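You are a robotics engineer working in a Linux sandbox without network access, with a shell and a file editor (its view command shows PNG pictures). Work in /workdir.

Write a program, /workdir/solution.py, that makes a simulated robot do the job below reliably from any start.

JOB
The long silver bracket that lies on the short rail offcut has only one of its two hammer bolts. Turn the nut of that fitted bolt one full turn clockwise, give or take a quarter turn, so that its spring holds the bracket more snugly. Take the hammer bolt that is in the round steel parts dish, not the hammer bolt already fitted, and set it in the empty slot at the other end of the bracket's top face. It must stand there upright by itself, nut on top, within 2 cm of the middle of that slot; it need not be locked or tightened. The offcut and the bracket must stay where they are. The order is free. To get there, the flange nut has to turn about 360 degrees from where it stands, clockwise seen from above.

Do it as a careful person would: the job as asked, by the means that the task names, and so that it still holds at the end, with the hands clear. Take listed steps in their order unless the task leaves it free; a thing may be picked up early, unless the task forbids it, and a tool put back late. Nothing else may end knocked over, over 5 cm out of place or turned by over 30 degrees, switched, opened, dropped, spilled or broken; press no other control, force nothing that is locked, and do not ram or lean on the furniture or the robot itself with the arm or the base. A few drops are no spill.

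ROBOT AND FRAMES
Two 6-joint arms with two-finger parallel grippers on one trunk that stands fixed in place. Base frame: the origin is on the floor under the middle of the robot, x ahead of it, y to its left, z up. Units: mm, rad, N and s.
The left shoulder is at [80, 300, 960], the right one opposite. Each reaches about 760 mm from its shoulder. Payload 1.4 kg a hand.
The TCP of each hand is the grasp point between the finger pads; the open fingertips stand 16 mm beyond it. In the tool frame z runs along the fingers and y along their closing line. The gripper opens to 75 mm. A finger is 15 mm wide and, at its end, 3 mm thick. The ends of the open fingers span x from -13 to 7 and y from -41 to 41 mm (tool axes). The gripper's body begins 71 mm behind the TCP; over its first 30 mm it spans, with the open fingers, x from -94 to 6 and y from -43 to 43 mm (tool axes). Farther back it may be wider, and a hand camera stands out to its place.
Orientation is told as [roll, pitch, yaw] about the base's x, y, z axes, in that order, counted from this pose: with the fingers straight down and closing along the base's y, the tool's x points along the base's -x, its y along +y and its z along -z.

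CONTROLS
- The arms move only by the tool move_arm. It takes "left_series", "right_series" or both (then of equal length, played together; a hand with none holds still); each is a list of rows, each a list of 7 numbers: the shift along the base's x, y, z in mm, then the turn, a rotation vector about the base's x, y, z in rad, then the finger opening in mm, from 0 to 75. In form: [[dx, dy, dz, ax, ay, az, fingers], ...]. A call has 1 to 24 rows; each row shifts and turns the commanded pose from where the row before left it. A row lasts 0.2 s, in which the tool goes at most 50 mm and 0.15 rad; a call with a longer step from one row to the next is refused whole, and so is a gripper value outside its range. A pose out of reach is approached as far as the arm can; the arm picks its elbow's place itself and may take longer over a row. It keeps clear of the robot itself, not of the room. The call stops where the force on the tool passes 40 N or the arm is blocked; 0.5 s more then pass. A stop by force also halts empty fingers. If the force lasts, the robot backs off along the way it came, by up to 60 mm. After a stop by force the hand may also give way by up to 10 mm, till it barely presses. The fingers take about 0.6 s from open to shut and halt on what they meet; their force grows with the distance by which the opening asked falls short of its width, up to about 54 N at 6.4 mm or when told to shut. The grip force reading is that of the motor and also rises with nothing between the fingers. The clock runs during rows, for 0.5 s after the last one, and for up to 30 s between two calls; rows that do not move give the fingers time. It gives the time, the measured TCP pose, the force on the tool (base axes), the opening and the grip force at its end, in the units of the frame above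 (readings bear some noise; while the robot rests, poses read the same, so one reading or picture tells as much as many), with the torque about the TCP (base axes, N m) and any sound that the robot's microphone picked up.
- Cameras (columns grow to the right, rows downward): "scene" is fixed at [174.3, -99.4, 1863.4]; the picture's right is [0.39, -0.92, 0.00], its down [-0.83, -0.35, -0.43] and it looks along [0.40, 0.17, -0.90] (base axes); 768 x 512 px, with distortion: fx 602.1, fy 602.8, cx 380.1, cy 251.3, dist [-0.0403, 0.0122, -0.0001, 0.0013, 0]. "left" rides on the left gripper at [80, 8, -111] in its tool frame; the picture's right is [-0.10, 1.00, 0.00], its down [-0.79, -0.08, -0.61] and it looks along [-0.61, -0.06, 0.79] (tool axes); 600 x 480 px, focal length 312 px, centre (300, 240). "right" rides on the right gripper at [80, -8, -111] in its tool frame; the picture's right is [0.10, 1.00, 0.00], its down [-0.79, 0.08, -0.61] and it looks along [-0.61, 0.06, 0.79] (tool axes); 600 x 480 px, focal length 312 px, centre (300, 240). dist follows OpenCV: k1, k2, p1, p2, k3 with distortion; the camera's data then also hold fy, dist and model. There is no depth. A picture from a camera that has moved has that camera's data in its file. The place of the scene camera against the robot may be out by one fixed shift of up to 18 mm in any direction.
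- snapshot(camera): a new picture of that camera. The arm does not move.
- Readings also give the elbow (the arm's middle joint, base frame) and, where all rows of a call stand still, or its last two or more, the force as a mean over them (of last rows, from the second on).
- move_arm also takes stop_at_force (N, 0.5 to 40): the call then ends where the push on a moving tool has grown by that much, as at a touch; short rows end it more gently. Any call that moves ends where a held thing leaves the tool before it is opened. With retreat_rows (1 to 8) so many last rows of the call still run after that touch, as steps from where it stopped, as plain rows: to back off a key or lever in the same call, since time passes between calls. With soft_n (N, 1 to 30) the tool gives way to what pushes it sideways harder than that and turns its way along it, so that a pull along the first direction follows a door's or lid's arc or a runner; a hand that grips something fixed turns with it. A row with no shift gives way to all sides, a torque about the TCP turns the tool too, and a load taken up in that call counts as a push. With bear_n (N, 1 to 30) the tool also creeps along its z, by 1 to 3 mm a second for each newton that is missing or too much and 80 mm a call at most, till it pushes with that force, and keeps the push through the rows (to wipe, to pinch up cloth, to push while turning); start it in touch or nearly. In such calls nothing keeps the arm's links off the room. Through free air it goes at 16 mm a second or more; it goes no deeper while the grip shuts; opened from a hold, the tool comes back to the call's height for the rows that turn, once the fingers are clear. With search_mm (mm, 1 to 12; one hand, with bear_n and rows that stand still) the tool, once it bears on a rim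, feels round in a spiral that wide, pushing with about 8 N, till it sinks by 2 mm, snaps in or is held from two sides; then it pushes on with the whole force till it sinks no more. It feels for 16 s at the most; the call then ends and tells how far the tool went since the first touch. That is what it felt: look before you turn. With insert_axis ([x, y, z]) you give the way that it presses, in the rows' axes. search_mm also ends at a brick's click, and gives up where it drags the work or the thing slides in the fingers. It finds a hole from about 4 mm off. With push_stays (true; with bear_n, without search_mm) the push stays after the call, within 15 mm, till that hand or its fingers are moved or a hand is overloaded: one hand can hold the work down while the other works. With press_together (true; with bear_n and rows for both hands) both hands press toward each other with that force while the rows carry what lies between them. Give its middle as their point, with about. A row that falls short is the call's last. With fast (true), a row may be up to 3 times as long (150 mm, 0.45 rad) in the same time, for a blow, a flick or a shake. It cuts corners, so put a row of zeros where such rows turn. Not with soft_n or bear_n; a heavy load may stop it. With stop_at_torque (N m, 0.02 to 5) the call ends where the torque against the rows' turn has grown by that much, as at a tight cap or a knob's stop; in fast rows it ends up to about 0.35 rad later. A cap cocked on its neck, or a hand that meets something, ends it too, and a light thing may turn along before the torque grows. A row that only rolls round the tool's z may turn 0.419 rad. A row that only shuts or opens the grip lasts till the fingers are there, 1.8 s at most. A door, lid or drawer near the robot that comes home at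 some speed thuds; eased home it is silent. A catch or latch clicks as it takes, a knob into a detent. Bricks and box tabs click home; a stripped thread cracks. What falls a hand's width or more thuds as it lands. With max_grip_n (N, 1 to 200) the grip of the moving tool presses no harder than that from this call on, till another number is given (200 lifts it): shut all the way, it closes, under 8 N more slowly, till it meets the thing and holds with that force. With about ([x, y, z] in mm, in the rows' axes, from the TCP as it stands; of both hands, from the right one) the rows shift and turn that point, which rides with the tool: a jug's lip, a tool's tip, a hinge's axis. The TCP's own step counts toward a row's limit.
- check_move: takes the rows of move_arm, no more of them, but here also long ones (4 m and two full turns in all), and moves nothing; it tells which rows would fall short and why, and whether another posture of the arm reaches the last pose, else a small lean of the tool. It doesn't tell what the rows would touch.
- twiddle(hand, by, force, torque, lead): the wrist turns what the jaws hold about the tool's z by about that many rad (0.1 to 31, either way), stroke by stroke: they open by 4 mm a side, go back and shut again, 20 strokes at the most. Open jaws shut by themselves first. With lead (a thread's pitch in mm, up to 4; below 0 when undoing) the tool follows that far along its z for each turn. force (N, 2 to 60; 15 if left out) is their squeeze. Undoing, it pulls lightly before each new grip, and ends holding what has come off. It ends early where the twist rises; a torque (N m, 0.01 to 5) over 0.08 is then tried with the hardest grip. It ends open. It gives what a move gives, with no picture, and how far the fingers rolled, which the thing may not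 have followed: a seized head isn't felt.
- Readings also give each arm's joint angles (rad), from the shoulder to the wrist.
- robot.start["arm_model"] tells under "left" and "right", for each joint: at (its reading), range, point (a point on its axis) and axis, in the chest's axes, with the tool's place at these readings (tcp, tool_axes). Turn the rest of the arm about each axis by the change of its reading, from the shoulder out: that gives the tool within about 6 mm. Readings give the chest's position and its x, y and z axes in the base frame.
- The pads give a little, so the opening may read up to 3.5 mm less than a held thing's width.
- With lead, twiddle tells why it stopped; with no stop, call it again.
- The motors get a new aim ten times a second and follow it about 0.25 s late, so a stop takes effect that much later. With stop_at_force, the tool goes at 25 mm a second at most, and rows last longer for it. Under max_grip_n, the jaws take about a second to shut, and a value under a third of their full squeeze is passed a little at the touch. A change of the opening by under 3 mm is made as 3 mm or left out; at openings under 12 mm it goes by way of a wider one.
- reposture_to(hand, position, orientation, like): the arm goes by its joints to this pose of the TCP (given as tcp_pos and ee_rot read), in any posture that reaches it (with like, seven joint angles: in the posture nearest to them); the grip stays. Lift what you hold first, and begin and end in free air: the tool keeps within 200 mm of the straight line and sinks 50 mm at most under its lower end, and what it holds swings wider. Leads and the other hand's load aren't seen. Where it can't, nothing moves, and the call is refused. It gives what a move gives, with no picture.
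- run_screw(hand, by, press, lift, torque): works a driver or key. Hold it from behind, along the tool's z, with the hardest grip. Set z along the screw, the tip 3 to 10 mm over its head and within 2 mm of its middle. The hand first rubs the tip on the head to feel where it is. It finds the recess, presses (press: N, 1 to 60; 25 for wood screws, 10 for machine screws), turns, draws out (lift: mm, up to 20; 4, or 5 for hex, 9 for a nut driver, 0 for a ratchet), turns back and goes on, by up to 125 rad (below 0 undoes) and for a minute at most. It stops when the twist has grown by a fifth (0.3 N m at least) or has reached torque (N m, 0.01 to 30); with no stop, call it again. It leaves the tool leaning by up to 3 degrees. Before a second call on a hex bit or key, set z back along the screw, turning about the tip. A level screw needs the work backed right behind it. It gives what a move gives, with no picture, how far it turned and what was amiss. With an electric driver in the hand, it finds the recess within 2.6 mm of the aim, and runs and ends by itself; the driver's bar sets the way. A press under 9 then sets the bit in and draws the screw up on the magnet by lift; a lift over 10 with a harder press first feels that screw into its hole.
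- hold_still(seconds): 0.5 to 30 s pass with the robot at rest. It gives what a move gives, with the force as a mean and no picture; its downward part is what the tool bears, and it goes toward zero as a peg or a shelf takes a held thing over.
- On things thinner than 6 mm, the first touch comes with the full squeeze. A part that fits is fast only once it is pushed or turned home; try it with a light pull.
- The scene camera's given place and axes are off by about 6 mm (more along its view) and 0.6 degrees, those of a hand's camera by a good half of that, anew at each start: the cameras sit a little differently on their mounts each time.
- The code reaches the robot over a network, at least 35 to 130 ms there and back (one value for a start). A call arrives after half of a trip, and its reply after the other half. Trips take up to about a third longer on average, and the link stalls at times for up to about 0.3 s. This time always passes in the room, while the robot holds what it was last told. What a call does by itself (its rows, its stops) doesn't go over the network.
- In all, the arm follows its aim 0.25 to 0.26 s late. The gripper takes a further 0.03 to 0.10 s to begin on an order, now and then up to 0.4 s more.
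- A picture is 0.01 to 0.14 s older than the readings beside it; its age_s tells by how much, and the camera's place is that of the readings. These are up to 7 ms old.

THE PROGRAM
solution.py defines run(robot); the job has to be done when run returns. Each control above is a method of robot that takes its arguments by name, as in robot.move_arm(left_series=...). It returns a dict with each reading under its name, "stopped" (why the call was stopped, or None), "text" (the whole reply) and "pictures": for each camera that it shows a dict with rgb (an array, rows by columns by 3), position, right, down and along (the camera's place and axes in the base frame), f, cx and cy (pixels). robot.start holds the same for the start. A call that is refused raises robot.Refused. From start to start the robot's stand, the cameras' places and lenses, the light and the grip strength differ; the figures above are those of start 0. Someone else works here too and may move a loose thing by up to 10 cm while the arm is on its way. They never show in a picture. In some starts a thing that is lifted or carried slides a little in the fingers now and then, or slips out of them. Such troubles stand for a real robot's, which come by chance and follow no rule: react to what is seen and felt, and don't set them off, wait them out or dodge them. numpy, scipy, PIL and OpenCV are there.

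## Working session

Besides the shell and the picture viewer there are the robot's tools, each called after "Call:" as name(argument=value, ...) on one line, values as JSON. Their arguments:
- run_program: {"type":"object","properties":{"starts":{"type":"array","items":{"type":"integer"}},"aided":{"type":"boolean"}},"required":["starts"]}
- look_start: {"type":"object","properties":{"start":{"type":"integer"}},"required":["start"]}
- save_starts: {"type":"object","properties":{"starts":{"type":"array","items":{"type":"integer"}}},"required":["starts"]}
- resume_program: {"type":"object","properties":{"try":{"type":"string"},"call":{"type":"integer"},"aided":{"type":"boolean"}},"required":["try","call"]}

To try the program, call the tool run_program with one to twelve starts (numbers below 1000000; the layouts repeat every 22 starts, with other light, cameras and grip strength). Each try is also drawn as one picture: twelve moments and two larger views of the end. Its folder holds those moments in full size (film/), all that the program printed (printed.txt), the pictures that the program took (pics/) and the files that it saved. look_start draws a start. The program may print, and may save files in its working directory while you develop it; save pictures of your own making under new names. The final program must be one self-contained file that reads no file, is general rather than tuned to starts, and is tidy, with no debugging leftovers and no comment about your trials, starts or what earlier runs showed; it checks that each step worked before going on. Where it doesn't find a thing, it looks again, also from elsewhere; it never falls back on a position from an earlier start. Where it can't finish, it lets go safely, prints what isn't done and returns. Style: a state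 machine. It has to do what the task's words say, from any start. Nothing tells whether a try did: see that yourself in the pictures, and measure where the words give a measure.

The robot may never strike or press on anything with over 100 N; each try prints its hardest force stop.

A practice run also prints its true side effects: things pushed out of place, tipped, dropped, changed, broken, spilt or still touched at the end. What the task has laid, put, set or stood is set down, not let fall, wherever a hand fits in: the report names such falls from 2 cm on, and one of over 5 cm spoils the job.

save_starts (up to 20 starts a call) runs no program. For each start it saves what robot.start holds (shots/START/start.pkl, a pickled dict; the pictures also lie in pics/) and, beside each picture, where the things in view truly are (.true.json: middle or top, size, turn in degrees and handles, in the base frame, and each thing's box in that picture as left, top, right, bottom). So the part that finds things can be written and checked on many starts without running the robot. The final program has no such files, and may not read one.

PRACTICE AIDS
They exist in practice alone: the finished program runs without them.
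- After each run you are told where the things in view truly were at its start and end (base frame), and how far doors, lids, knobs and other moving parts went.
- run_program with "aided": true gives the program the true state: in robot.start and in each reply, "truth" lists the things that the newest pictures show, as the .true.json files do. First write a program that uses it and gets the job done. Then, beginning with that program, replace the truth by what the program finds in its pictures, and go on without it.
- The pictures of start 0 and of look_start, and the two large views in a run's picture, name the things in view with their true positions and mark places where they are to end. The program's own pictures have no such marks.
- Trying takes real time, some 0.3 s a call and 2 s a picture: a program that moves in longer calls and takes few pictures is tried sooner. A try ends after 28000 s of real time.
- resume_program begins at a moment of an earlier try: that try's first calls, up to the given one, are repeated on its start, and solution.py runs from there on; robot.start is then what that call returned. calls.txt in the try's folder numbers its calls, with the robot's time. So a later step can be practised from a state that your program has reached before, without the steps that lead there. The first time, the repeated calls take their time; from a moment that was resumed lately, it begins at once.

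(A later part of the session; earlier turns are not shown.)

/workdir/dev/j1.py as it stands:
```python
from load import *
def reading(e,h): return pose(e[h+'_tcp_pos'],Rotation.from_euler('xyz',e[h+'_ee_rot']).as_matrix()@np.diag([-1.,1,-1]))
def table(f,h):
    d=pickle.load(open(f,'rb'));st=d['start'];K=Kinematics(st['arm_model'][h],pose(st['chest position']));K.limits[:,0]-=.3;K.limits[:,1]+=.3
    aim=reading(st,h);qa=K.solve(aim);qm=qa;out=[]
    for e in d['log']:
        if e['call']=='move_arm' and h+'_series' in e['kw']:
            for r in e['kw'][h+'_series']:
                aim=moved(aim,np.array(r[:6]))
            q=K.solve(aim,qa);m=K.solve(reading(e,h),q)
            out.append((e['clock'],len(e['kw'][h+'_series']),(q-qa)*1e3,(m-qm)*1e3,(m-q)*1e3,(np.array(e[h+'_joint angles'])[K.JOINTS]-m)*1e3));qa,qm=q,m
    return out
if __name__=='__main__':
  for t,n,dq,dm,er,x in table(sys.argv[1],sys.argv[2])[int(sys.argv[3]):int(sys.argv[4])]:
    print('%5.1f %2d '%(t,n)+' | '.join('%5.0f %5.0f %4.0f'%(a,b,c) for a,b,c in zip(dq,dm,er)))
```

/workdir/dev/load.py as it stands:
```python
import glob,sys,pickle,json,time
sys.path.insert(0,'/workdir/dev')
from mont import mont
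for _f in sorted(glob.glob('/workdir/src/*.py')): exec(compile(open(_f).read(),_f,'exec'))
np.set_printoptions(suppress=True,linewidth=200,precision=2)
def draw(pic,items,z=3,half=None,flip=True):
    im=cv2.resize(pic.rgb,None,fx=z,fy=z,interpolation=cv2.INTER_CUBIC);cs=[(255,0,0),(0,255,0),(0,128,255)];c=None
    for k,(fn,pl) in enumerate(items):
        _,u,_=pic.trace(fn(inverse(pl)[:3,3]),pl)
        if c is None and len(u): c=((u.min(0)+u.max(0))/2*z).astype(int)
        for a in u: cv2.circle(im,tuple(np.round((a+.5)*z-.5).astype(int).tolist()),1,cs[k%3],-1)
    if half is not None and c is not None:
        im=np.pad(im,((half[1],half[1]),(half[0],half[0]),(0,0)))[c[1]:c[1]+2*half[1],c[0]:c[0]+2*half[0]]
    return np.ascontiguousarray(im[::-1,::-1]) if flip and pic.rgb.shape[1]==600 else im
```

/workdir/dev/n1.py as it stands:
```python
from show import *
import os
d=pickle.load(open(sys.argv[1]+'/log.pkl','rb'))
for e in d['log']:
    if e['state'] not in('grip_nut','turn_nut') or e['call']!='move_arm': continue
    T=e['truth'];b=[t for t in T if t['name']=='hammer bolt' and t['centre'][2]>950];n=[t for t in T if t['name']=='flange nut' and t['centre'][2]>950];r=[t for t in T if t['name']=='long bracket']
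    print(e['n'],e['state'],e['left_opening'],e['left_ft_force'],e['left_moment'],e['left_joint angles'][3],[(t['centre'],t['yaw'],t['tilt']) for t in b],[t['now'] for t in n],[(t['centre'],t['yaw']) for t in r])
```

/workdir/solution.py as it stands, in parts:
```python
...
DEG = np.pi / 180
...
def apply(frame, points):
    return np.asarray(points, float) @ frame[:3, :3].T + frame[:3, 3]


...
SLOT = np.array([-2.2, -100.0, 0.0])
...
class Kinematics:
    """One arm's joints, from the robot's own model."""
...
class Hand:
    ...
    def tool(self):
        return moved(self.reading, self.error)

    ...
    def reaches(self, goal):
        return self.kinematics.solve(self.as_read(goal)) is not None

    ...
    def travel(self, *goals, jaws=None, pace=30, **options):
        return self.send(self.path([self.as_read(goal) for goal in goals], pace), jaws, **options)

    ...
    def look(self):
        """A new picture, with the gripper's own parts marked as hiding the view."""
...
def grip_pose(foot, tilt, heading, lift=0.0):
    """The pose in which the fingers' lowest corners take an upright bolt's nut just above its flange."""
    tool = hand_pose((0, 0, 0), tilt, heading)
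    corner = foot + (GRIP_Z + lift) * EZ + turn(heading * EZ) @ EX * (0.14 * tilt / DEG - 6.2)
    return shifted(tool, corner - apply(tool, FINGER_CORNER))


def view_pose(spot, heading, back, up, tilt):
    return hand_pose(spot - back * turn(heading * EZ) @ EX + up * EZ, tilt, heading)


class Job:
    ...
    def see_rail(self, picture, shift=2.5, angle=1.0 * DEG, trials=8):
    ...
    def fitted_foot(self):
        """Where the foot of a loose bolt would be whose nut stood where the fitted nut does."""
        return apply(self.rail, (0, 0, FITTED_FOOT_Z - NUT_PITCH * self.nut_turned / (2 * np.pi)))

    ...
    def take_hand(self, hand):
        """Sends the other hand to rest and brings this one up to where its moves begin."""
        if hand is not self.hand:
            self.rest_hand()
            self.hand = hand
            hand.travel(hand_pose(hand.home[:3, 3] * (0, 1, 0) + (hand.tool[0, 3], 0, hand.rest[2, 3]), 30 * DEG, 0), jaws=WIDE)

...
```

```bash
cd /workdir && echo $PYTHONPATH; python3 dev/p1.py
```

```text
0 left -47 48 [ 0.55  1.18  0.43  0.71  1.37 -0.18] [ 0.25  0.51  1.29  0.51  1.17 -0.42] [ 24. 166.  80.  83.] [ 66.  82. 269. 162.]
0 left -47 52 [ 0.55  1.02  0.78  0.46  1.36 -0.17] [ 0.24  0.47  1.4   0.37  1.14 -0.4 ] [ 23. 166.  77.  73.] [ 58.  79. 266. 152.]
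0 left -47 56 [ 0.54  0.95  0.97  0.27  1.34 -0.16] [ 0.23  0.43  1.51  0.24  1.1  -0.38] [ 23. 166.  74.  63.] [ 50.  77. 262. 142.]
0 left -47 60 [ 0.54  0.9   1.11  0.1   1.33 -0.14] [ 0.21  0.4   1.6   0.1   1.07 -0.35] [ 23. 166.  71.  53.] [ 43.  76. 258. 132.]
0 left -47 64 [ 0.53  0.86  1.23 -0.05  1.31 -0.13] [ 0.2   0.38  1.69 -0.04  1.03 -0.32] [ 24. 166.  69.  42.] [ 37.  75. 253. 122.]
0 left -47 68 [ 0.53  0.84  1.33 -0.2   1.3  -0.11] [ 0.19  0.37  1.77 -0.18  1.   -0.28] [ 24. 167.  68.  32.] [ 32.  73. 248. 112.]
0 left 13 64 [0.77 1.28 0.36 0.66 2.42 0.59] [ 0.52  0.42  1.64 -0.01  2.25  0.34] [168. 311.  69.  42.] [ 84. 171. 171. 117.]
0 left 13 68 [0.78 1.15 0.67 0.39 2.47 0.53] [ 0.54  0.41  1.73 -0.17  2.29  0.29] [167. 310.  68.  32.] [ 81. 169. 166. 107.]
0 right 13 56 [0.44 0.64 1.5  0.03 1.75 0.12] [0.77 1.03 0.51 0.61 2.05 0.27] [181. 324.  72.  61.] [ 86. 180. 171. 137.]
0 right 13 60 [ 0.44  0.62  1.6  -0.11  1.76  0.11] [0.78 0.91 0.79 0.37 2.08 0.24] [181. 323.  69.  51.] [ 82. 179. 165. 127.]
0 right 13 64 [ 0.45  0.6   1.69 -0.26  1.77  0.1 ] [0.79 0.85 0.97 0.19 2.1  0.21] [180. 323.  68.  41.] [ 79. 177. 158. 117.]
0 right 13 68 [ 0.45  0.6   1.76 -0.4   1.78  0.09] [0.79 0.81 1.1  0.01 2.12 0.17] [179. 322.  66.  31.] [ 76. 175. 153. 107.]
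0 right 73 60 [ 0.2   0.89  1.05  0.51  0.71 -0.74] [ 0.54  1.15  0.28  0.75  0.98 -0.46] [272. 404.  69.  51.] [ 94. 224.  94. 136.]
0 right 73 64 [ 0.19  0.86  1.15  0.37  0.65 -0.69] [ 0.53  0.96  0.7   0.45  0.94 -0.43] [271. 403.  68.  41.] [ 90. 223.  84. 126.]
0 right 73 68 [ 0.18  0.84  1.24  0.21  0.6  -0.63] [ 0.52  0.9   0.88  0.26  0.91 -0.39] [269. 401.  66.  31.] [ 87. 221.  74. 116.]
1 left -47 56 [ 0.74  1.07  0.73  0.36  1.5  -0.04] [ 0.48  0.38  1.6   0.15  1.32 -0.23] [ 23. 165.  73.  63.] [ 50.  77. 262. 142.]
1 left -47 60 [ 0.74  1.    0.93  0.17  1.5  -0.04] [ 0.48  0.35  1.69  0.01  1.29 -0.21] [ 23. 165.  71.  52.] [ 42.  76. 257. 132.]
1 left -47 64 [ 0.74  0.95  1.07  0.    1.5  -0.04] [ 0.47  0.33  1.78 -0.12  1.27 -0.2 ] [ 23. 166.  69.  42.] [ 36.  74. 253. 122.]
1 left -47 68 [ 0.74  0.92  1.19 -0.15  1.49 -0.03] [ 0.46  0.32  1.86 -0.26  1.25 -0.18] [ 24. 167.  67.  32.] [ 32.  72. 248. 111.]
1 right 13 40 [0.26 0.49 1.56 0.39 1.59 0.02] [0.66 0.67 0.97 0.77 1.88 0.3 ] [177. 320.  87. 102.] [105. 181. 196. 178.]
1 right 13 44 [0.26 0.45 1.67 0.26 1.59 0.02] [0.66 0.6  1.13 0.61 1.91 0.29] [179. 321.  83.  92.] [100. 181. 190. 168.]
1 right 13 48 [0.26 0.41 1.77 0.13 1.6  0.02] [0.67 0.54 1.27 0.47 1.93 0.27] [180. 322.  79.  82.] [ 96. 180. 184. 158.]
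1 right 13 52 [ 0.26  0.38  1.86 -0.01  1.6   0.02] [0.68 0.49 1.39 0.32 1.96 0.25] [180. 323.  75.  72.] [ 91. 180. 178. 148.]
1 right 13 56 [ 0.26  0.36  1.95 -0.14  1.6   0.02] [0.69 0.45 1.51 0.18 1.98 0.22] [180. 323.  72.  62.] [ 87. 179. 172. 138.]
1 right 13 60 [ 0.26  0.34  2.03 -0.28  1.6   0.02] [0.7  0.42 1.61 0.03 2.   0.2 ] [180. 323.  69.  52.] [ 82. 178. 165. 127.]
1 right 13 64 [ 0.26  0.34  2.1  -0.42  1.6   0.02] [ 0.71  0.4   1.7  -0.11  2.02  0.17] [180. 322.  68.  42.] [ 79. 177. 159. 117.]
1 right 13 68 [ 0.27  0.34  2.17 -0.56  1.61  0.01] [ 0.71  0.39  1.78 -0.26  2.04  0.14] [179. 321.  66.  32.] [ 76. 175. 153. 108.]
1 right 73 40 [ 0.11  0.77  1.06  0.99  0.94 -1.05] [ 0.5   0.84  0.64  1.06  1.14 -0.67] [266. 398.  87. 102.] [115. 224. 144. 186.]
1 right 73 44 [ 0.09  0.74  1.13  0.92  0.87 -1.05] [ 0.48  0.74  0.85  0.9   1.09 -0.66] [268. 400.  83.  92.] [110. 225. 135. 177.]
1 right 73 48 [ 0.07  0.72  1.21  0.84  0.8  -1.05] [ 0.46  0.67  1.01  0.75  1.03 -0.64] [270. 402.  79.  82.] [106. 225. 125. 167.]
1 right 73 52 [ 0.05  0.7   1.27  0.76  0.74 -1.04] [ 0.45  0.61  1.14  0.62  0.98 -0.62] [271. 403.  75.  72.] [102. 225. 115. 157.]
1 right 73 56 [ 0.03  0.68  1.34  0.68  0.67 -1.03] [ 0.43  0.57  1.25  0.48  0.93 -0.59] [272. 404.  72.  62.] [ 98. 224. 105. 147.]
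1 right 73 60 [ 0.01  0.67  1.4   0.59  0.6  -1.  ] [ 0.42  0.53  1.36  0.35  0.88 -0.56] [271. 403.  69.  52.] [ 94. 224.  94. 136.]
1 right 73 64 [-0.01  0.66  1.46  0.49  0.53 -0.97] [ 0.4   0.51  1.45  0.2   0.83 -0.52] [270. 402.  68.  42.] [ 90. 223.  84. 126.]
1 right 73 68 [-0.02  0.65  1.52  0.37  0.47 -0.93] [ 0.39  0.49  1.54  0.06  0.79 -0.47] [269. 401.  66.  32.] [ 87. 221.  74. 116.]
2 left -47 48 [ 0.68  1.03  0.72  0.56  1.46 -0.1 ] [ 0.4   0.38  1.49  0.41  1.28 -0.32] [ 24. 167.  80.  83.] [ 66.  81. 269. 162.]
2 left -47 52 [ 0.67  0.94  0.93  0.37  1.46 -0.09] [ 0.39  0.33  1.6   0.28  1.25 -0.31] [ 23. 166.  76.  73.] [ 58.  79. 265. 152.]
2 left -47 56 [ 0.67  0.88  1.1   0.2   1.45 -0.08] [ 0.37  0.3   1.7   0.15  1.22 -0.29] [ 23. 166.  73.  63.] [ 50.  77. 262. 142.]
2 left -47 60 [ 0.67  0.84  1.23  0.04  1.44 -0.08] [ 0.36  0.27  1.79  0.01  1.2  -0.27] [ 23. 166.  71.  53.] [ 43.  76. 257. 132.]
2 left -47 64 [ 0.67  0.81  1.33 -0.11  1.43 -0.07] [ 0.35  0.26  1.87 -0.12  1.17 -0.25] [ 24. 166.  69.  42.] [ 37.  74. 253. 122.]
2 left -47 68 [ 0.66  0.79  1.43 -0.26  1.43 -0.06] [ 0.34  0.25  1.95 -0.27  1.14 -0.22] [ 24. 167.  67.  32.] [ 32.  72. 248. 112.]
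2 left 13 68 [0.9  1.28 0.39 0.65 2.57 0.67] [ 0.7   0.37  1.76 -0.09  2.43  0.39] [167. 309.  67.  32.] [ 80. 168. 165. 107.]
2 right 13 40 [0.37 0.56 1.47 0.43 1.66 0.11] [0.73 0.94 0.49 1.   1.93 0.36] [178. 321.  87. 102.] [105. 182. 196. 177.]
2 right 13 44 [0.37 0.51 1.58 0.29 1.67 0.1 ] [0.74 0.79 0.81 0.77 1.96 0.34] [179. 322.  83.  92.] [100. 181. 189. 167.]
2 right 13 48 [0.37 0.47 1.68 0.16 1.68 0.1 ] [0.75 0.7  1.   0.59 1.99 0.32] [180. 323.  79.  82.] [ 95. 181. 183. 157.]
2 right 13 52 [0.38 0.43 1.78 0.03 1.69 0.09] [0.76 0.64 1.15 0.43 2.02 0.3 ] [181. 324.  75.  72.] [ 91. 180. 177. 147.]
2 right 13 56 [ 0.38  0.41  1.87 -0.11  1.7   0.09] [0.77 0.59 1.28 0.28 2.05 0.27] [181. 324.  72.  62.] [ 86. 180. 171. 137.]
2 right 13 60 [ 0.38  0.4   1.95 -0.25  1.71  0.08] [0.78 0.55 1.4  0.13 2.08 0.24] [181. 324.  70.  52.] [ 82. 179. 165. 127.]
2 right 13 64 [ 0.39  0.39  2.03 -0.39  1.72  0.07] [ 0.79  0.53  1.5  -0.03  2.1   0.21] [180. 323.  68.  42.] [ 79. 177. 159. 117.]
2 right 13 68 [ 0.39  0.39  2.09 -0.53  1.72  0.06] [ 0.8   0.51  1.59 -0.18  2.12  0.17] [180. 322.  66.  31.] [ 76. 175. 153. 107.]
2 right 73 44 [ 0.2   0.75  1.12  0.84  0.91 -0.93] [ 0.57  0.93  0.5   1.02  1.14 -0.58] [269. 401.  83.  92.] [111. 225. 134. 176.]
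2 right 73 48 [ 0.18  0.72  1.21  0.74  0.85 -0.92] [ 0.55  0.8   0.78  0.81  1.09 -0.57] [271. 403.  79.  82.] [106. 225. 124. 166.]
2 right 73 52 [ 0.16  0.69  1.29  0.65  0.78 -0.9 ] [ 0.54  0.73  0.96  0.64  1.04 -0.55] [272. 404.  75.  72.] [102. 225. 114. 156.]
2 right 73 56 [ 0.14  0.67  1.37  0.54  0.72 -0.88] [ 0.52  0.67  1.1   0.49  1.   -0.52] [272. 404.  72.  62.] [ 98. 225. 104. 146.]
2 right 73 60 [ 0.12  0.66  1.44  0.43  0.66 -0.85] [ 0.51  0.63  1.22  0.34  0.95 -0.49] [272. 404.  70.  52.] [ 94. 224.  94. 136.]
2 right 73 64 [ 0.1   0.64  1.51  0.31  0.6  -0.8 ] [ 0.5   0.59  1.33  0.2   0.91 -0.45] [271. 403.  68.  42.] [ 91. 223.  84. 126.]
2 right 73 68 [ 0.09  0.64  1.58  0.18  0.54 -0.75] [ 0.48  0.57  1.43  0.05  0.87 -0.41] [269. 401.  66.  31.] [ 88. 221.  74. 116.]
```

```bash
cd /workdir && cat dev/j2.py; python3 dev/j2.py runs/014_start0 right 100 118; python3 - <<'E'
import pickle,numpy as np
np.set_printoptions(suppress=True,linewidth=200,precision=2)
d=pickle.load(open('/workdir/runs/014_start0/log.pkl','rb'))
for e in d['log'][99:118]:
    print(e['n'],e['call'],e.get('right_tcp_pos'),e.get('right_ft_force'),e.get('right_moment'),e['hands']['right']['aim'][:3,3], np.array(e['kw']['right_series']).sum(0)[:3] if 'right_series' in e['kw'] else '')
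    if 'short' in e['text']: print(e['text'][:300])
E
```

```text
from load import *
from j1 import reading
def table(f,h,a,b):
    d=pickle.load(open(f,'rb'));st=d['start'];K=Kinematics(st['arm_model'][h],pose(st['chest position']));K.limits[:,0]-=.3;K.limits[:,1]+=.3
    aim=reading(st,h);qa=K.solve(aim);qm=qa;last=aim
    for e in d['log']:
        if e['call']=='move_arm' and h+'_series' in e['kw']:
            a0=aim
            for r in e['kw'][h+'_series']: aim=moved(aim,np.array(r[:6]))
            q=K.solve(aim,qa);rd=reading(e,h);m=K.solve(rd,q)
            if a<=e['n']<=b:
                f3=lambda v:' '.join('%5.1f'%x for x in v)
                print('%3d %2d'%(e['n'],len(e['kw'][h+'_series'])),'cmd',f3(offset(a0,aim)[:3]),'mov',f3(offset(last,rd)[:3]),'lag',f3(offset(rd,aim)[:3]),'|',' |'.join('%4.0f %4.0f %3.0f'%t for t in zip((q-qa)*1e3,(m-qm)*1e3,(q-m)*1e3)))
            qa,qm,last=q,m,rd
if __name__=='__main__': table(sys.argv[1]+'/log.pkl',sys.argv[2],int(sys.argv[3]),int(sys.argv[4]))
100  3 cmd  15.9   7.8   6.3 mov  18.2   6.1  10.1 lag   2.0   9.9   7.8 |   47   38  18 | -75  -77   7 | 245  236 -31 |-395 -393   8 | 194  175  16 | 127  127   3
103  2 cmd   0.1   2.4 -28.7 mov   1.6   1.9  -9.1 lag   0.5  10.4 -11.8 |    4    2  20 |  36    5  39 |  60   56 -27 | -96  -94   6 |   4    2  17 |   2    1   4
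106 13 cmd  -1.7   1.0 -27.6 mov  -2.5   0.5 -33.6 lag   1.3  10.8  -5.8 |    4    5  20 |  41   50  30 |  37   39 -29 | -62  -59   3 |   6    8  15 |   5    2   7
109  6 cmd   3.2  -1.1   3.4 mov   1.4  -0.2   0.7 lag   3.1   9.9  -3.1 |   -4    1  14 |   3    5  28 | -19  -15 -34 |  14   14   4 |  -4    8   3 | -10   -3  -1
110  6 cmd   0.3   3.9   0.6 mov   0.7   2.3   1.0 lag   2.7  11.5  -3.5 |    2   -1  16 |   2    1  30 |  -3   -1 -36 |  -5   -7   6 | -14  -15   4 |   4   -3   7
111  5 cmd   0.1  -1.0  -0.7 mov  -0.9  -0.6  -1.8 lag   3.6  11.1  -2.4 |    2   -0  18 |   2    0  32 |  -3    4 -43 |   5   -0  11 |  13    1  16 |   3    1   8
112  6 cmd   0.1   0.9  -0.1 mov   0.3   0.8   0.1 lag   3.5  11.1  -2.6 |    2    3  17 |   2    3  31 |  -3   -5 -41 |   1    3  10 |   2    9   8 |   1    4   5
113  5 cmd   0.0   1.7   0.2 mov   0.7   1.5   1.2 lag   2.8  11.3  -3.6 |    1    0  18 |   2    2  31 |  -3   -8 -36 |   1    6   4 |  -7   -7   8 |  -6   -3   2
114  5 cmd   1.9   0.5   2.1 mov   0.9   0.3   1.0 lag   3.8  11.5  -2.6 |    1    1  18 |   1   -0  32 |  -3    1 -40 |  -8   -8   4 |   8    3  13 |   5    2   5
115  4 cmd  -0.6   0.1  -0.7 mov   0.4   0.0   0.1 lag   2.8  11.5  -3.4 |    1   -0  19 |   1    2  32 |  -3   -5 -38 |   8    5   7 |   1    0  13 |  -3   -1   3
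116  4 cmd   0.9   1.0   1.2 mov   0.1   0.3   0.0 lag   3.6  12.2  -2.2 |    1    0  20 |   1    1  32 |  -3   -1 -40 |  -3    1   3 |   1    0  14 |   2    0   4
100 move_arm [604.5, -84.8, 949.9] [8.1, 3.1, 0.9] [-0.07, 0.1, 0.05] [590.61 -82.65 951.35] [15.88  7.76  6.31]
101 hold_still [604.4, -84.5, 949.6] [4.3, 2.2, 1.3] [-0.07, 0.06, 0.08] [606.49 -74.89 957.66] 
102 snapshot None None None [606.49 -74.89 957.66] 
103 move_arm [606.1, -82.9, 940.8] [0.0, 0.3, 2.7] [-0.02, 0.03, 0.03] [606.49 -74.89 957.66] [  0.08   2.37 -28.68]
104 hold_still [606.1, -82.9, 940.7] [0.6, -0.5, 3.1] [0.01, 0.03, 0.04] [606.57 -72.52 928.98] 
105 snapshot None None None [606.57 -72.52 928.98] 
106 move_arm [603.6, -82.4, 907.2] [-1.1, -1.1, 1.3] [-0.02, 0.02, 0.05] [606.57 -72.52 928.98] [ -1.68   0.96 -27.62]
107 hold_still [603.6, -82.4, 907.1] [-1.2, -1.2, 2.3] [-0.04, 0.09, 0.05] [604.89 -71.56 901.36] 
108 snapshot None None None [604.89 -71.56 901.36] 
109 move_arm [605.0, -82.6, 907.9] [-3.7, -1.8, 0.8] [-0.04, -0.01, 0.03] [604.89 -71.56 901.36] [ 3.21 -1.1   3.44]
110 move_arm [605.7, -80.3, 908.9] [-3.6, -2.5, -0.4] [0.0, -0.05, -0.06] [608.1  -72.66 904.8 ] [0.26 3.86 0.59]
111 move_arm [604.8, -80.9, 907.1] [-3.1, -2.4, 0.1] [0.01, 0.01, 0.05] [608.36 -68.8  905.38] [ 0.09 -1.05 -0.69]
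112 move_arm [605.1, -80.1, 907.2] [-3.2, -1.2, 0.6] [0.03, 0.01, 0.05] [608.45 -69.85 904.69] [ 0.13  0.87 -0.12]
113 move_arm [605.8, -78.6, 908.4] [-3.8, -1.1, 0.8] [0.0, 0.04, -0.02] [608.58 -68.97 904.57] [0.03 1.66 0.19]
114 move_arm [606.7, -78.3, 909.4] [-3.4, -2.4, -0.4] [-0.01, 0.02, 0.04] [608.61 -67.31 904.76] [1.92 0.47 2.05]
115 move_arm [607.1, -78.3, 909.5] [-4.5, -1.8, -0.7] [0.05, -0.07, 0.03] [610.54 -66.84 906.82] [-0.59  0.08 -0.75]
116 move_arm [607.2, -78.0, 909.5] [-2.8, -2.1, 0.5] [0.0, 0.0, 0.05] [609.94 -66.76 906.07] [0.87 0.97 1.2 ]
117 hold_still [607.2, -77.9, 909.6] [-3.7, -1.7, 0.6] [-0.04, 0.05, 0.05] [610.82 -65.79 907.27] 
118 snapshot None None None [610.82 -65.79 907.27] 
```

```bash
cd /workdir && python3 dev/j2.py runs/014_start0 right 0 100; python3 - <<'E'
import pickle,numpy as np
np.set_printoptions(suppress=True,linewidth=200,precision=2)
d=pickle.load(open('/workdir/runs/014_start0/log.pkl','rb'))
for e in d['log'][85:100]:
    if e['call']=='move_arm': print(e['n'],[k for k in e if k not in('kw','hands','job')][:0],e['text'].split('clock')[0][:400], e['text'].split('chest axes')[-1][55:400])
print(list(d['log'][89].keys()))
E
```

```text
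 88  6 cmd   0.0   0.0 150.0 mov  -2.1   0.0 144.0 lag   2.1   0.0   6.0 |    4    4  -0 |-525 -521  -5 |  77   91 -14 | -80  -81   1 |  10   11  -1 |  10   12  -2
86 []  
87 []  
88 []  
89 []  
93 []  
97 []  
100 []  
['stopped', 'text', 'clock', 'left_tcp_pos', 'left_ee_rot', 'left_ft_force', 'left_mean force', 'left_moment', 'left_opening', 'left_gripper_force', 'left_joint angles', 'left_elbow', 'right_tcp_pos', 'right_ee_rot', 'right_ft_force', 'right_mean force', 'right_moment', 'right_opening', 'right_gripper_force', 'right_joint angles', 'right_elbow', 'chest position', 'chest axes', 'truth', 'call', 'kw', 'pics', 'n', 'hands', 'job', 'state']Traceback (most recent call last):
  File "/workdir/dev/j2.py", line 15, in <module>
    if __name__=='__main__': table(sys.argv[1]+'/log.pkl',sys.argv[2],int(sys.argv[3]),int(sys.argv[4]))
                             ~~~~~^^^^^^^^^^^^^^^^^^^^^^^^^^^^^^^^^^^^^^^^^^^^^^^^^^^^^^^^^^^^^^^^^^^^^^
  File "/workdir/dev/j2.py", line 13, in table
    print('%3d %2d'%(e['n'],len(e['kw'][h+'_series'])),'cmd',f3(offset(a0,aim)[:3]),'mov',f3(offset(last,rd)[:3]),'lag',f3(offset(rd,aim)[:3]),'|',' |'.join('%4.0f %4.0f %3.0f'%t for t in zip((q-qa)*1e3,(m-qm)*1e3,(q-m)*1e3)))
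                                                                                                                                                                                                 ~^~~
TypeError: unsupported operand type(s) for -: 'NoneType' and 'float'
```

```bash
cd /workdir && python3 - <<'E'
import pickle,numpy as np
np.set_printoptions(suppress=True,linewidth=200,precision=2)
d=pickle.load(open('/workdir/runs/014_start0/log.pkl','rb'))
L=d['log']
for e,nx in zip(L[87:100],L[88:101]):
    if e['call']=='move_arm': print(e['n'],e['right_tcp_pos'],nx['hands']['right']['aim'][:3,3],e['right_joint angles'],len(e['kw']['right_series']),e['clock'])
print(L[88]['text'])
E
```

```text
88 [393.8, -298.6, 1028.2] [ 395.9 -298.6 1034.2] [0.005, -0.052, 0.0, 1.719, 0.969, 1.574, 0.007] 6 127.3
89 [495.4, 76.5, 1048.3] [ 499.15   89.78 1053.19] [0.796, 0.946, 0.0, 0.3, 1.164, 1.96, 0.387] 14 130.8
93 [564.8, -102.7, 1014.3] [ 566.89  -93.73 1008.12] [0.393, 0.815, 0.0, 0.602, 1.134, 1.66, 0.087] 7 135.3
97 [586.3, -90.9, 939.8] [590.61 -82.65 951.35] [0.375, 0.654, 0.0, 1.257, 0.468, 1.541, -0.068] 3 138.8
100 [604.5, -84.8, 949.9] [606.49 -74.89 957.66] [0.414, 0.578, 0.0, 1.492, 0.073, 1.716, 0.058] 3 141.6
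clock: 130.8
left_tcp_pos: [329.4, 296.3, 1041.3]
left_ee_rot: [0.049, -0.485, -0.061]
left_ft_force: [0.4, -0.1, 0.1]
left_moment: [-0.02, -0.05, 0.01]
left_opening: 74.7
left_gripper_force: 0.1
left_joint angles: [0.042, -0.265, 0.0, 1.838, 1.082, 1.611, -0.016]
left_elbow: [11.0, 301.8, 1214.9]
right_tcp_pos: [495.4, 76.5, 1048.3]
right_ee_rot: [-0.012, -0.812, 0.262]
right_ft_force: [-1.0, 0.3, 0.1]
right_moment: [-0.03, 0.07, 0.04]
right_opening: 75.1
right_gripper_force: 0.0
right_joint angles: [0.796, 0.946, 0.0, 0.3, 1.164, 1.96, 0.387]
right_elbow: [224.2, -133.1, 1113.9]
right hand out of reach, approached as far as the arm can: row 14 (row 14: the arm can't take that pose from this posture; short by 9.0 mm and 0.0 rad)
right joints allow a turn about the tool's z of: [1.571, 0.0]
chest position: [-0.0, -0.2, 960.0]
chest axes: [[1.0, 0.0, 0.0], [0.0, 1.0, 0.0], [0.0, 0.0, 1.0]]
```

```bash
cd /workdir && python3 dev/n1.py runs/014_start5 | cut -c1-190
```

```text
8 grip_nut 44.0 [-7.3, 4.8, -4.2] [-0.05, -0.03, -0.05] 1.052 [([535.0, 162.0, 962.0], -180.0, 0)] [0.0] [([519.0, 112.0, 916.0], 90.0)]
11 grip_nut 44.0 [6.1, -2.1, 1.7] [0.02, 0.09, -0.03] 1.094 [([535.0, 162.0, 962.0], -180.0, 0)] [0.0] [([519.0, 112.0, 916.0], 90.0)]
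12 grip_nut 16.7 [2.2, -0.6, 0.6] [-0.08, 0.04, -0.02] 1.094 [([535.0, 162.0, 962.0], -177.0, 0)] [0.2] [([519.0, 112.0, 916.0], 90.0)]
13 turn_nut 16.7 [8.3, -4.3, 3.8] [0.16, 0.2, 0.1] 1.339 [([535.0, 162.0, 962.0], -177.0, 0)] [28.8] [([519.0, 112.0, 916.0], 90.0)]
14 turn_nut 16.7 [0.5, -1.2, 1.2] [0.32, -0.02, 0.06] 1.353 [([535.0, 162.0, 962.0], -177.0, 0)] [59.1] [([519.0, 112.0, 916.0], 90.0)]
15 turn_nut 43.7 [-3.1, -0.7, -1.2] [0.06, -0.02, 0.02] 1.339 [([535.0, 162.0, 962.0], -177.0, 0)] [59.1] [([519.0, 112.0, 916.0], 90.0)]
16 grip_nut 43.7 [-6.1, 3.9, -3.9] [-0.06, -0.02, -0.07] 1.056 [([535.0, 162.0, 962.0], -177.0, 0)] [59.1] [([519.0, 112.0, 916.0], 90.0)]
19 grip_nut 43.7 [-5.3, 3.1, -3.1] [-0.04, 0.0, -0.06] 1.014 [([535.0, 162.0, 962.0], -177.0, 0)] [59.1] [([519.0, 112.0, 916.0], 90.0)]
20 grip_nut 43.7 [6.3, -3.1, 1.9] [-0.03, 0.02, -0.01] 1.028 [([535.0, 162.0, 962.0], -177.0, 0)] [59.1] [([519.0, 112.0, 916.0], 90.0)]
21 grip_nut 43.7 [1.7, -1.4, -0.4] [-0.04, -0.01, 0.01] 1.028 [([535.0, 162.0, 962.0], -177.0, 0)] [59.1] [([519.0, 112.0, 916.0], 90.0)]
22 grip_nut 43.7 [3.5, -2.6, -0.1] [-0.02, -0.03, -0.01] 1.028 [([535.0, 162.0, 962.0], -177.0, 0)] [59.1] [([519.0, 112.0, 916.0], 90.0)]
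23 grip_nut 16.7 [-0.6, 1.1, 0.2] [-0.01, -0.05, 0.05] 1.035 [([535.0, 162.0, 962.0], -176.0, 0)] [58.1] [([519.0, 112.0, 916.0], 90.0)]
24 turn_nut 16.7 [5.4, -3.1, 2.1] [0.1, 0.0, 0.07] 1.316 [([535.0, 162.0, 962.0], -176.0, 0)] [86.4] [([519.0, 112.0, 916.0], 90.0)]
25 turn_nut 16.7 [-2.5, -1.0, -0.4] [0.23, -0.02, 0.11] 1.351 [([535.0, 162.0, 962.0], -176.0, 0)] [116.2] [([519.0, 112.0, 916.0], 90.0)]
26 turn_nut 43.7 [-3.3, 0.6, -2.4] [0.06, -0.05, 0.03] 1.337 [([535.0, 162.0, 962.0], -176.0, 0)] [116.2] [([519.0, 112.0, 916.0], 90.0)]
27 grip_nut 43.7 [-7.0, 4.4, -3.5] [-0.03, -0.03, -0.03] 1.012 [([535.0, 162.0, 962.0], -176.0, 0)] [116.2] [([519.0, 112.0, 916.0], 90.0)]
30 grip_nut 43.7 [-0.7, 1.8, 0.4] [-0.04, 0.07, -0.07] 1.03 [([535.0, 162.0, 962.0], -176.0, 0)] [116.2] [([519.0, 112.0, 916.0], 90.0)]
31 grip_nut 43.7 [8.4, -4.5, 3.6] [0.01, 0.12, -0.02] 1.014 [([535.0, 162.0, 962.0], -176.0, 0)] [116.2] [([519.0, 112.0, 916.0], 90.0)]
32 grip_nut 43.7 [3.7, -1.7, 2.8] [0.0, 0.06, -0.03] 1.021 [([535.0, 162.0, 962.0], -176.0, 0)] [116.2] [([519.0, 112.0, 916.0], 90.0)]
33 grip_nut 16.7 [-0.5, -0.2, 0.1] [-0.07, -0.13, -0.04] 1.031 [([534.0, 163.0, 962.0], -176.0, 0)] [118.5] [([519.0, 112.0, 916.0], 90.0)]
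34 turn_nut 16.7 [4.9, -3.0, 2.5] [-0.05, -0.07, 0.09] 1.309 [([534.0, 163.0, 962.0], -176.0, 0)] [145.9] [([519.0, 112.0, 916.0], 90.0)]
35 turn_nut 16.7 [-10.2, 2.6, 0.1] [0.12, -0.24, 0.09] 1.356 [([534.0, 163.0, 962.0], -176.0, 0)] [176.3] [([519.0, 112.0, 916.0], 90.0)]
36 turn_nut 43.7 [-3.3, 0.2, -1.9] [0.04, 0.03, 0.06] 1.354 [([534.0, 163.0, 962.0], -176.0, 0)] [176.3] [([519.0, 112.0, 916.0], 90.0)]
37 grip_nut 43.7 [-10.1, 5.2, -5.5] [0.01, -0.07, -0.04] 0.993 [([534.0, 163.0, 962.0], -176.0, 0)] [176.3] [([519.0, 112.0, 916.0], 90.0)]
40 grip_nut 43.7 [5.0, -3.1, 1.9] [0.05, 0.03, 0.04] 1.162 [([534.0, 163.0, 962.0], -176.0, 0)] [176.3] [([519.0, 112.0, 916.0], 90.0)]
41 grip_nut 43.7 [-5.7, 2.3, -2.0] [-0.02, -0.04, 0.01] 1.162 [([534.0, 163.0, 962.0], -176.0, 0)] [176.3] [([519.0, 112.0, 916.0], 90.0)]
42 grip_nut 43.7 [-5.0, 2.8, -2.4] [-0.01, -0.04, 0.04] 1.162 [([534.0, 163.0, 962.0], -176.0, 0)] [176.3] [([519.0, 112.0, 916.0], 90.0)]
43 grip_nut 43.7 [-0.6, 0.3, 0.3] [-0.01, 0.02, 0.0] 1.154 [([534.0, 163.0, 962.0], -176.0, 0)] [176.3] [([519.0, 112.0, 916.0], 90.0)]
44 grip_nut 16.7 [-1.2, 0.8, -0.1] [0.09, 0.02, 0.03] 1.154 [([534.0, 162.0, 962.0], -176.0, 0)] [184.9] [([519.0, 112.0, 916.0], 90.0)]
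45 turn_nut 16.7 [3.1, -1.0, 4.0] [0.01, -0.03, 0.1] 1.356 [([534.0, 162.0, 962.0], -176.0, 0)] [214.7] [([519.0, 112.0, 916.0], 90.0)]
46 turn_nut 16.7 [-0.2, -0.8, 2.9] [0.28, -0.03, 0.11] 1.323 [([534.0, 162.0, 962.0], -176.0, 0)] [244.4] [([519.0, 112.0, 916.0], 90.0)]
47 turn_nut 43.7 [-3.5, 0.3, 0.4] [0.03, 0.08, 0.06] 1.323 [([534.0, 162.0, 962.0], -162.0, 0)] [244.5] [([519.0, 112.0, 916.0], 90.0)]
48 grip_nut 43.7 [-5.8, 4.0, -4.8] [0.02, -0.08, -0.07] 1.136 [([534.0, 162.0, 962.0], -162.0, 0)] [244.5] [([519.0, 112.0, 916.0], 90.0)]
51 grip_nut 43.7 [-6.0, 3.5, -3.1] [-0.1, 0.01, -0.08] 0.937 [([534.0, 162.0, 962.0], -162.0, 0)] [244.5] [([519.0, 112.0, 916.0], 90.0)]
52 grip_nut 43.7 [8.0, -3.1, 2.7] [-0.01, 0.1, -0.05] 0.941 [([534.0, 162.0, 962.0], -162.0, 0)] [244.5] [([519.0, 112.0, 916.0], 90.0)]
53 grip_nut 43.7 [-0.3, 0.7, -1.6] [-0.06, -0.01, -0.07] 0.942 [([534.0, 162.0, 962.0], -162.0, 0)] [244.5] [([519.0, 112.0, 916.0], 90.0)]
54 grip_nut 16.7 [-0.2, 0.6, -0.4] [0.05, -0.02, 0.01] 0.949 [([534.0, 162.0, 962.0], -162.0, 0)] [246.2] [([519.0, 112.0, 916.0], 90.0)]
55 turn_nut 16.7 [1.8, -1.4, 0.7] [0.09, -0.02, 0.11] 1.272 [([534.0, 162.0, 962.0], -162.0, 0)] [276.1] [([519.0, 112.0, 916.0], 90.0)]
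56 turn_nut 16.7 [-6.6, 0.9, 0.0] [0.14, -0.09, 0.08] 1.332 [([534.0, 162.0, 962.0], -162.0, 0)] [306.2] [([519.0, 112.0, 916.0], 90.0)]
57 turn_nut 43.7 [-3.7, 0.4, -2.6] [0.04, -0.02, 0.01] 1.328 [([534.0, 163.0, 962.0], -160.0, 0)] [306.2] [([519.0, 112.0, 916.0], 90.0)]
58 grip_nut 43.7 [-10.4, 6.7, -5.8] [-0.05, -0.05, -0.05] 0.904 [([534.0, 163.0, 962.0], -160.0, 0)] [306.2] [([519.0, 112.0, 916.0], 90.0)]
62 grip_nut 43.7 [3.0, -2.0, -0.5] [-0.01, 0.0, 0.06] 1.035 [([534.0, 163.0, 962.0], -160.0, 0)] [306.2] [([519.0, 112.0, 916.0], 90.0)]
63 grip_nut 43.7 [4.5, -2.1, 0.8] [0.02, 0.07, -0.02] 1.037 [([534.0, 163.0, 962.0], -160.0, 0)] [306.2] [([519.0, 112.0, 916.0], 90.0)]
64 grip_nut 16.7 [-2.8, 0.8, 1.1] [-0.01, -0.15, 0.02] 1.037 [([534.0, 163.0, 962.0], -160.0, 0)] [313.0] [([519.0, 112.0, 916.0], 90.0)]
65 turn_nut 16.7 [6.0, -3.1, 3.3] [0.0, 0.2, 0.09] 1.33 [([534.0, 163.0, 962.0], -160.0, 0)] [342.8] [([519.0, 112.0, 916.0], 90.0)]
66 turn_nut 16.7 [-3.9, 0.5, 0.0] [0.16, -0.04, 0.13] 1.358 [([534.0, 163.0, 962.0], -160.0, 0)] [372.9] [([519.0, 112.0, 916.0], 90.0)]
67 turn_nut 43.7 [-4.1, 0.2, -1.4] [0.03, 0.02, 0.03] 1.356 [([534.0, 163.0, 962.0], -162.0, 0)] [373.0] [([519.0, 112.0, 916.0], 90.0)]
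```

```bash
cd /workdir && cat build.sh; cat > dev/e6.py <<'E'
def _exp(self):
    hand=self.hand
    seq=[(40,32,6),(40,2,6),(40,-28,6),(40,2,6),(40,32,6),(40,-28,6),(40,32,6),(52,40,6),(52,-20,6),(52,-45,40),(45,0,60)]
    for t,h,l in seq:
        g=grip_pose(self.fitted_foot(),t*DEG,h*DEG,l)
        if not hand.reaches(g): continue
        hand.travel(g,pace=12)
        self.see_rail(hand.look(),3,2*DEG,20)
        OBS.append((hand.name,hand.angles.copy(),hand.reading.copy(),hand.tool.copy(),t,h))
    for t,h in ((50,-40),(55,-10),(62,10)):
        g=view_pose(apply(self.rail,SLOT),h*DEG,30,70,t*DEG)
        if not hand.reaches(g): continue
        hand.travel(g,pace=15)
        self.see_rail(hand.look(),3,2*DEG,20)
        OBS.append((hand.name,hand.angles.copy(),hand.reading.copy(),hand.tool.copy(),t,h))
    self.take_hand(self.hands[1]);hand=self.hand
    for t,h,b,u in ((60,15,100,90),(60,15,30,70),(68,15,10,60),(62,40,30,70),(62,65,30,70),(62,15,30,70),(62,0,80,70),(60,15,100,90)):
        g=view_pose(apply(self.rail,SLOT),h*DEG,b,u,t*DEG)
        if not hand.reaches(g): continue
        hand.travel(g,pace=15)
        self.see_rail(hand.look(),6,3*DEG,40)
        OBS.append((hand.name,hand.angles.copy(),hand.reading.copy(),hand.tool.copy(),t,h))
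    pickle.dump(dict(obs=OBS,start=self.robot.start,rail=self.rail),open('obs.pkl','wb'))
    del OBS[:]
OBS=[]
Job.grip_nut=_exp
Kinematics.LEAST_ELBOW_BEND=0.6
E
cat src/*.py dev/hooks.py dev/e6.py > solution.py
```

```text
cd /workdir; cat src/*.py dev/hooks.py > solution.py; python3 -m py_compile solution.py
```

Call:
run_program(starts=[0,1,2,5], aided=true)

```text
start 0: the program ran to its end; ended at 90 s after 73 calls; force stops 0; side effects: none; picture: runs/015_start0/film.png
truly, at the start (base frame, mm): flange nut middle [585.0, 212.0, 976.0], turned to 0.0 degrees (shut 0.0, open 1438.0); hammer bolt middle [610.0, -70.0, 890.0], turned 180.0 degrees; long bracket middle [569.0, 162.0, 916.0], turned 90.0 degrees; rail offcut middle [585.0, 212.0, 900.0], turned 90.0 degrees; hammer bolt middle [585.0, 212.0, 962.0], turned -180.0 degrees; sprung washer middle [585.0, 212.0, 961.0], slid to 11.0 (shut 0.0, open 18.0); sprung washer middle [610.0, -70.0, 878.0], slid to -0.0 (shut 0.0, open 18.0); flange nut middle [610.0, -70.0, 904.0], turned to 0.0 degrees (shut 0.0, open 1438.0); steel parts dish middle [610.0, -70.0, 871.0], turned 180.0 degrees; ring spanner middle [797.0, 304.0, 854.0], turned -168.0 degrees; marker pen middle [810.0, 220.0, 859.0], turned -155.0 degrees; short bracket middle [770.0, 80.0, 856.0], turned -110.0 degrees
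truly, at the end (base frame, mm): flange nut middle [585.0, 212.0, 976.0], turned to 0.0 degrees (shut 0.0, open 1438.0); hammer bolt middle [610.0, -70.0, 890.0], turned 180.0 degrees; long bracket middle [569.0, 162.0, 916.0], turned 90.0 degrees; sprung washer middle [585.0, 212.0, 961.0], slid to 11.0 (shut 0.0, open 18.0); hammer bolt middle [585.0, 212.0, 962.0], turned -180.0 degrees; rail offcut middle [585.0, 212.0, 900.0], turned 90.0 degrees; flange nut middle [610.0, -70.0, 904.0], turned to 0.0 degrees (shut 0.0, open 1438.0); sprung washer middle [610.0, -70.0, 878.0], slid to -0.0 (shut 0.0, open 18.0); steel parts dish middle [610.0, -70.0, 871.0], turned 180.0 degrees; short bracket middle [770.0, 80.0, 856.0], turned -110.0 degrees; marker pen middle [810.0, 220.0, 859.0], turned -155.0 degrees; ring spanner middle [797.0, 304.0, 854.0], turned -168.0 degrees
truly, parts that move: flange nut turns from 0 (shut) to 1438 (open) degrees: 0 at the start, 0 to 0 on the way, 0 at the end; sprung washer slides from 0 (shut) to 18 (open) mm: 11 at the start, -0 to 11 on the way, -0 at the end; flange nut turns from 0 (shut) to 1438 (open) degrees: 0 at the start, 0 to 0 on the way, 0 at the end

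start 1: the program ran to its end; ended at 102 s after 84 calls; force stops 0; side effects: none; picture: runs/015_start1/film.png
truly, at the start (base frame, mm): flange nut middle [535.0, 112.0, 976.0], turned to 0.0 degrees (shut 0.0, open 1438.0); hammer bolt middle [560.0, -170.0, 890.0], turned 180.0 degrees; long bracket middle [519.0, 62.0, 916.0], turned 90.0 degrees; sprung washer middle [560.0, -170.0, 878.0], slid to -0.0 (shut 0.0, open 18.0); flange nut middle [560.0, -170.0, 904.0], turned to 0.0 degrees (shut 0.0, open 1438.0); steel parts dish middle [560.0, -170.0, 871.0], turned 180.0 degrees; rail offcut middle [535.0, 112.0, 900.0], turned 90.0 degrees; hammer bolt middle [535.0, 112.0, 962.0], turned -180.0 degrees; sprung washer middle [535.0, 112.0, 961.0], slid to 11.0 (shut 0.0, open 18.0); short bracket middle [720.0, -20.0, 856.0], turned -110.0 degrees; ring spanner middle [747.0, 204.0, 854.0], turned -168.0 degrees
truly, at the end (base frame, mm): flange nut middle [535.0, 112.0, 976.0], turned to 0.0 degrees (shut 0.0, open 1438.0); hammer bolt middle [560.0, -170.0, 890.0], turned 180.0 degrees; long bracket middle [519.0, 62.0, 916.0], turned 90.0 degrees; sprung washer middle [535.0, 112.0, 961.0], slid to 11.0 (shut 0.0, open 18.0); hammer bolt middle [535.0, 112.0, 962.0], turned -180.0 degrees; rail offcut middle [535.0, 112.0, 900.0], turned 90.0 degrees; flange nut middle [560.0, -170.0, 904.0], turned to 0.0 degrees (shut 0.0, open 1438.0); sprung washer middle [560.0, -170.0, 878.0], slid to -0.0 (shut 0.0, open 18.0); steel parts dish middle [560.0, -170.0, 871.0], turned 180.0 degrees; short bracket middle [720.0, -20.0, 856.0], turned -110.0 degrees; marker pen middle [760.0, 120.0, 859.0], turned -155.0 degrees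; ring spanner middle [747.0, 204.0, 854.0], turned -168.0 degrees
truly, parts that move: flange nut turns from 0 (shut) to 1438 (open) degrees: 0 at the start, 0 to 0 on the way, 0 at the end; sprung washer slides from 0 (shut) to 18 (open) mm: -0 at the start, -0 to 11 on the way, -0 at the end; flange nut turns from 0 (shut) to 1438 (open) degrees: 0 at the start, 0 to 0 on the way, 0 at the end

start 2: the program ran to its end; ended at 105 s after 83 calls; force stops 0; side effects: none; picture: runs/015_start2/film.png
truly, at the start (base frame, mm): flange nut middle [535.0, 162.0, 976.0], turned to 0.0 degrees (shut 0.0, open 1438.0); hammer bolt middle [560.0, -120.0, 890.0], turned 180.0 degrees; long bracket middle [519.0, 112.0, 916.0], turned 90.0 degrees; sprung washer middle [560.0, -120.0, 878.0], slid to -0.0 (shut 0.0, open 18.0); flange nut middle [560.0, -120.0, 904.0], turned to 0.0 degrees (shut 0.0, open 1438.0); steel parts dish middle [560.0, -120.0, 871.0], turned 180.0 degrees; rail offcut middle [535.0, 162.0, 900.0], turned 90.0 degrees; hammer bolt middle [535.0, 162.0, 962.0], turned -180.0 degrees; sprung washer middle [535.0, 162.0, 961.0], slid to 11.0 (shut 0.0, open 18.0); ring spanner middle [747.0, 254.0, 854.0], turned -168.0 degrees
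truly, at the end (base frame, mm): flange nut middle [535.0, 162.0, 976.0], turned to 0.0 degrees (shut 0.0, open 1438.0); hammer bolt middle [560.0, -120.0, 890.0], turned 180.0 degrees; long bracket middle [519.0, 112.0, 916.0], turned 90.0 degrees; sprung washer middle [535.0, 162.0, 961.0], slid to 11.0 (shut 0.0, open 18.0); hammer bolt middle [535.0, 162.0, 962.0], turned -180.0 degrees; rail offcut middle [535.0, 162.0, 900.0], turned 90.0 degrees; flange nut middle [560.0, -120.0, 904.0], turned to 0.0 degrees (shut 0.0, open 1438.0); sprung washer middle [560.0, -120.0, 878.0], slid to -0.0 (shut 0.0, open 18.0); steel parts dish middle [560.0, -120.0, 871.0], turned 180.0 degrees; short bracket middle [720.0, 30.0, 856.0], turned -110.0 degrees; marker pen middle [760.0, 170.0, 859.0], turned -155.0 degrees; ring spanner middle [747.0, 254.0, 854.0], turned -168.0 degrees
truly, parts that move: flange nut turns from 0 (shut) to 1438 (open) degrees: 0 at the start, 0 to 0 on the way, 0 at the end; sprung washer slides from 0 (shut) to 18 (open) mm: -0 at the start, -0 to 11 on the way, -0 at the end; flange nut turns from 0 (shut) to 1438 (open) degrees: 0 at the start, 0 to 0 on the way, 0 at the end

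start 5: the program ran to its end; ended at 100 s after 80 calls; force stops 0; side effects: none; picture: runs/015_start5/film.png
truly, at the start (base frame, mm): flange nut middle [535.0, 162.0, 976.0], turned to 0.0 degrees (shut 0.0, open 1438.0); hammer bolt middle [560.0, -120.0, 890.0], turned 180.0 degrees; long bracket middle [519.0, 112.0, 916.0], turned 90.0 degrees; sprung washer middle [560.0, -120.0, 878.0], slid to -0.0 (shut 0.0, open 18.0); flange nut middle [560.0, -120.0, 904.0], turned to 0.0 degrees (shut 0.0, open 1438.0); steel parts dish middle [560.0, -120.0, 871.0], turned 180.0 degrees; rail offcut middle [535.0, 162.0, 900.0], turned 90.0 degrees; hammer bolt middle [535.0, 162.0, 962.0], turned -180.0 degrees; sprung washer middle [535.0, 162.0, 961.0], slid to 11.0 (shut 0.0, open 18.0); ring spanner middle [747.0, 254.0, 854.0], turned -168.0 degrees
truly, at the end (base frame, mm): flange nut middle [535.0, 162.0, 976.0], turned to 0.0 degrees (shut 0.0, open 1438.0); hammer bolt middle [560.0, -120.0, 890.0], turned 180.0 degrees; long bracket middle [519.0, 112.0, 916.0], turned 90.0 degrees; sprung washer middle [535.0, 162.0, 961.0], slid to 11.0 (shut 0.0, open 18.0); hammer bolt middle [535.0, 162.0, 962.0], turned -180.0 degrees; rail offcut middle [535.0, 162.0, 900.0], turned 90.0 degrees; flange nut middle [560.0, -120.0, 904.0], turned to 0.0 degrees (shut 0.0, open 1438.0); sprung washer middle [560.0, -120.0, 878.0], slid to -0.0 (shut 0.0, open 18.0); steel parts dish middle [560.0, -120.0, 871.0], turned 180.0 degrees; short bracket middle [720.0, 30.0, 856.0], turned -110.0 degrees; marker pen middle [760.0, 170.0, 859.0], turned -155.0 degrees; ring spanner middle [747.0, 254.0, 854.0], turned -168.0 degrees
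truly, parts that move: flange nut turns from 0 (shut) to 1438 (open) degrees: 0 at the start, 0 to 0 on the way, 0 at the end; sprung washer slides from 0 (shut) to 18 (open) mm: -0 at the start, -0 to 11 on the way, -0 at the end; flange nut turns from 0 (shut) to 1438 (open) degrees: 0 at the start, 0 to 0 on the way, 0 at the end
```

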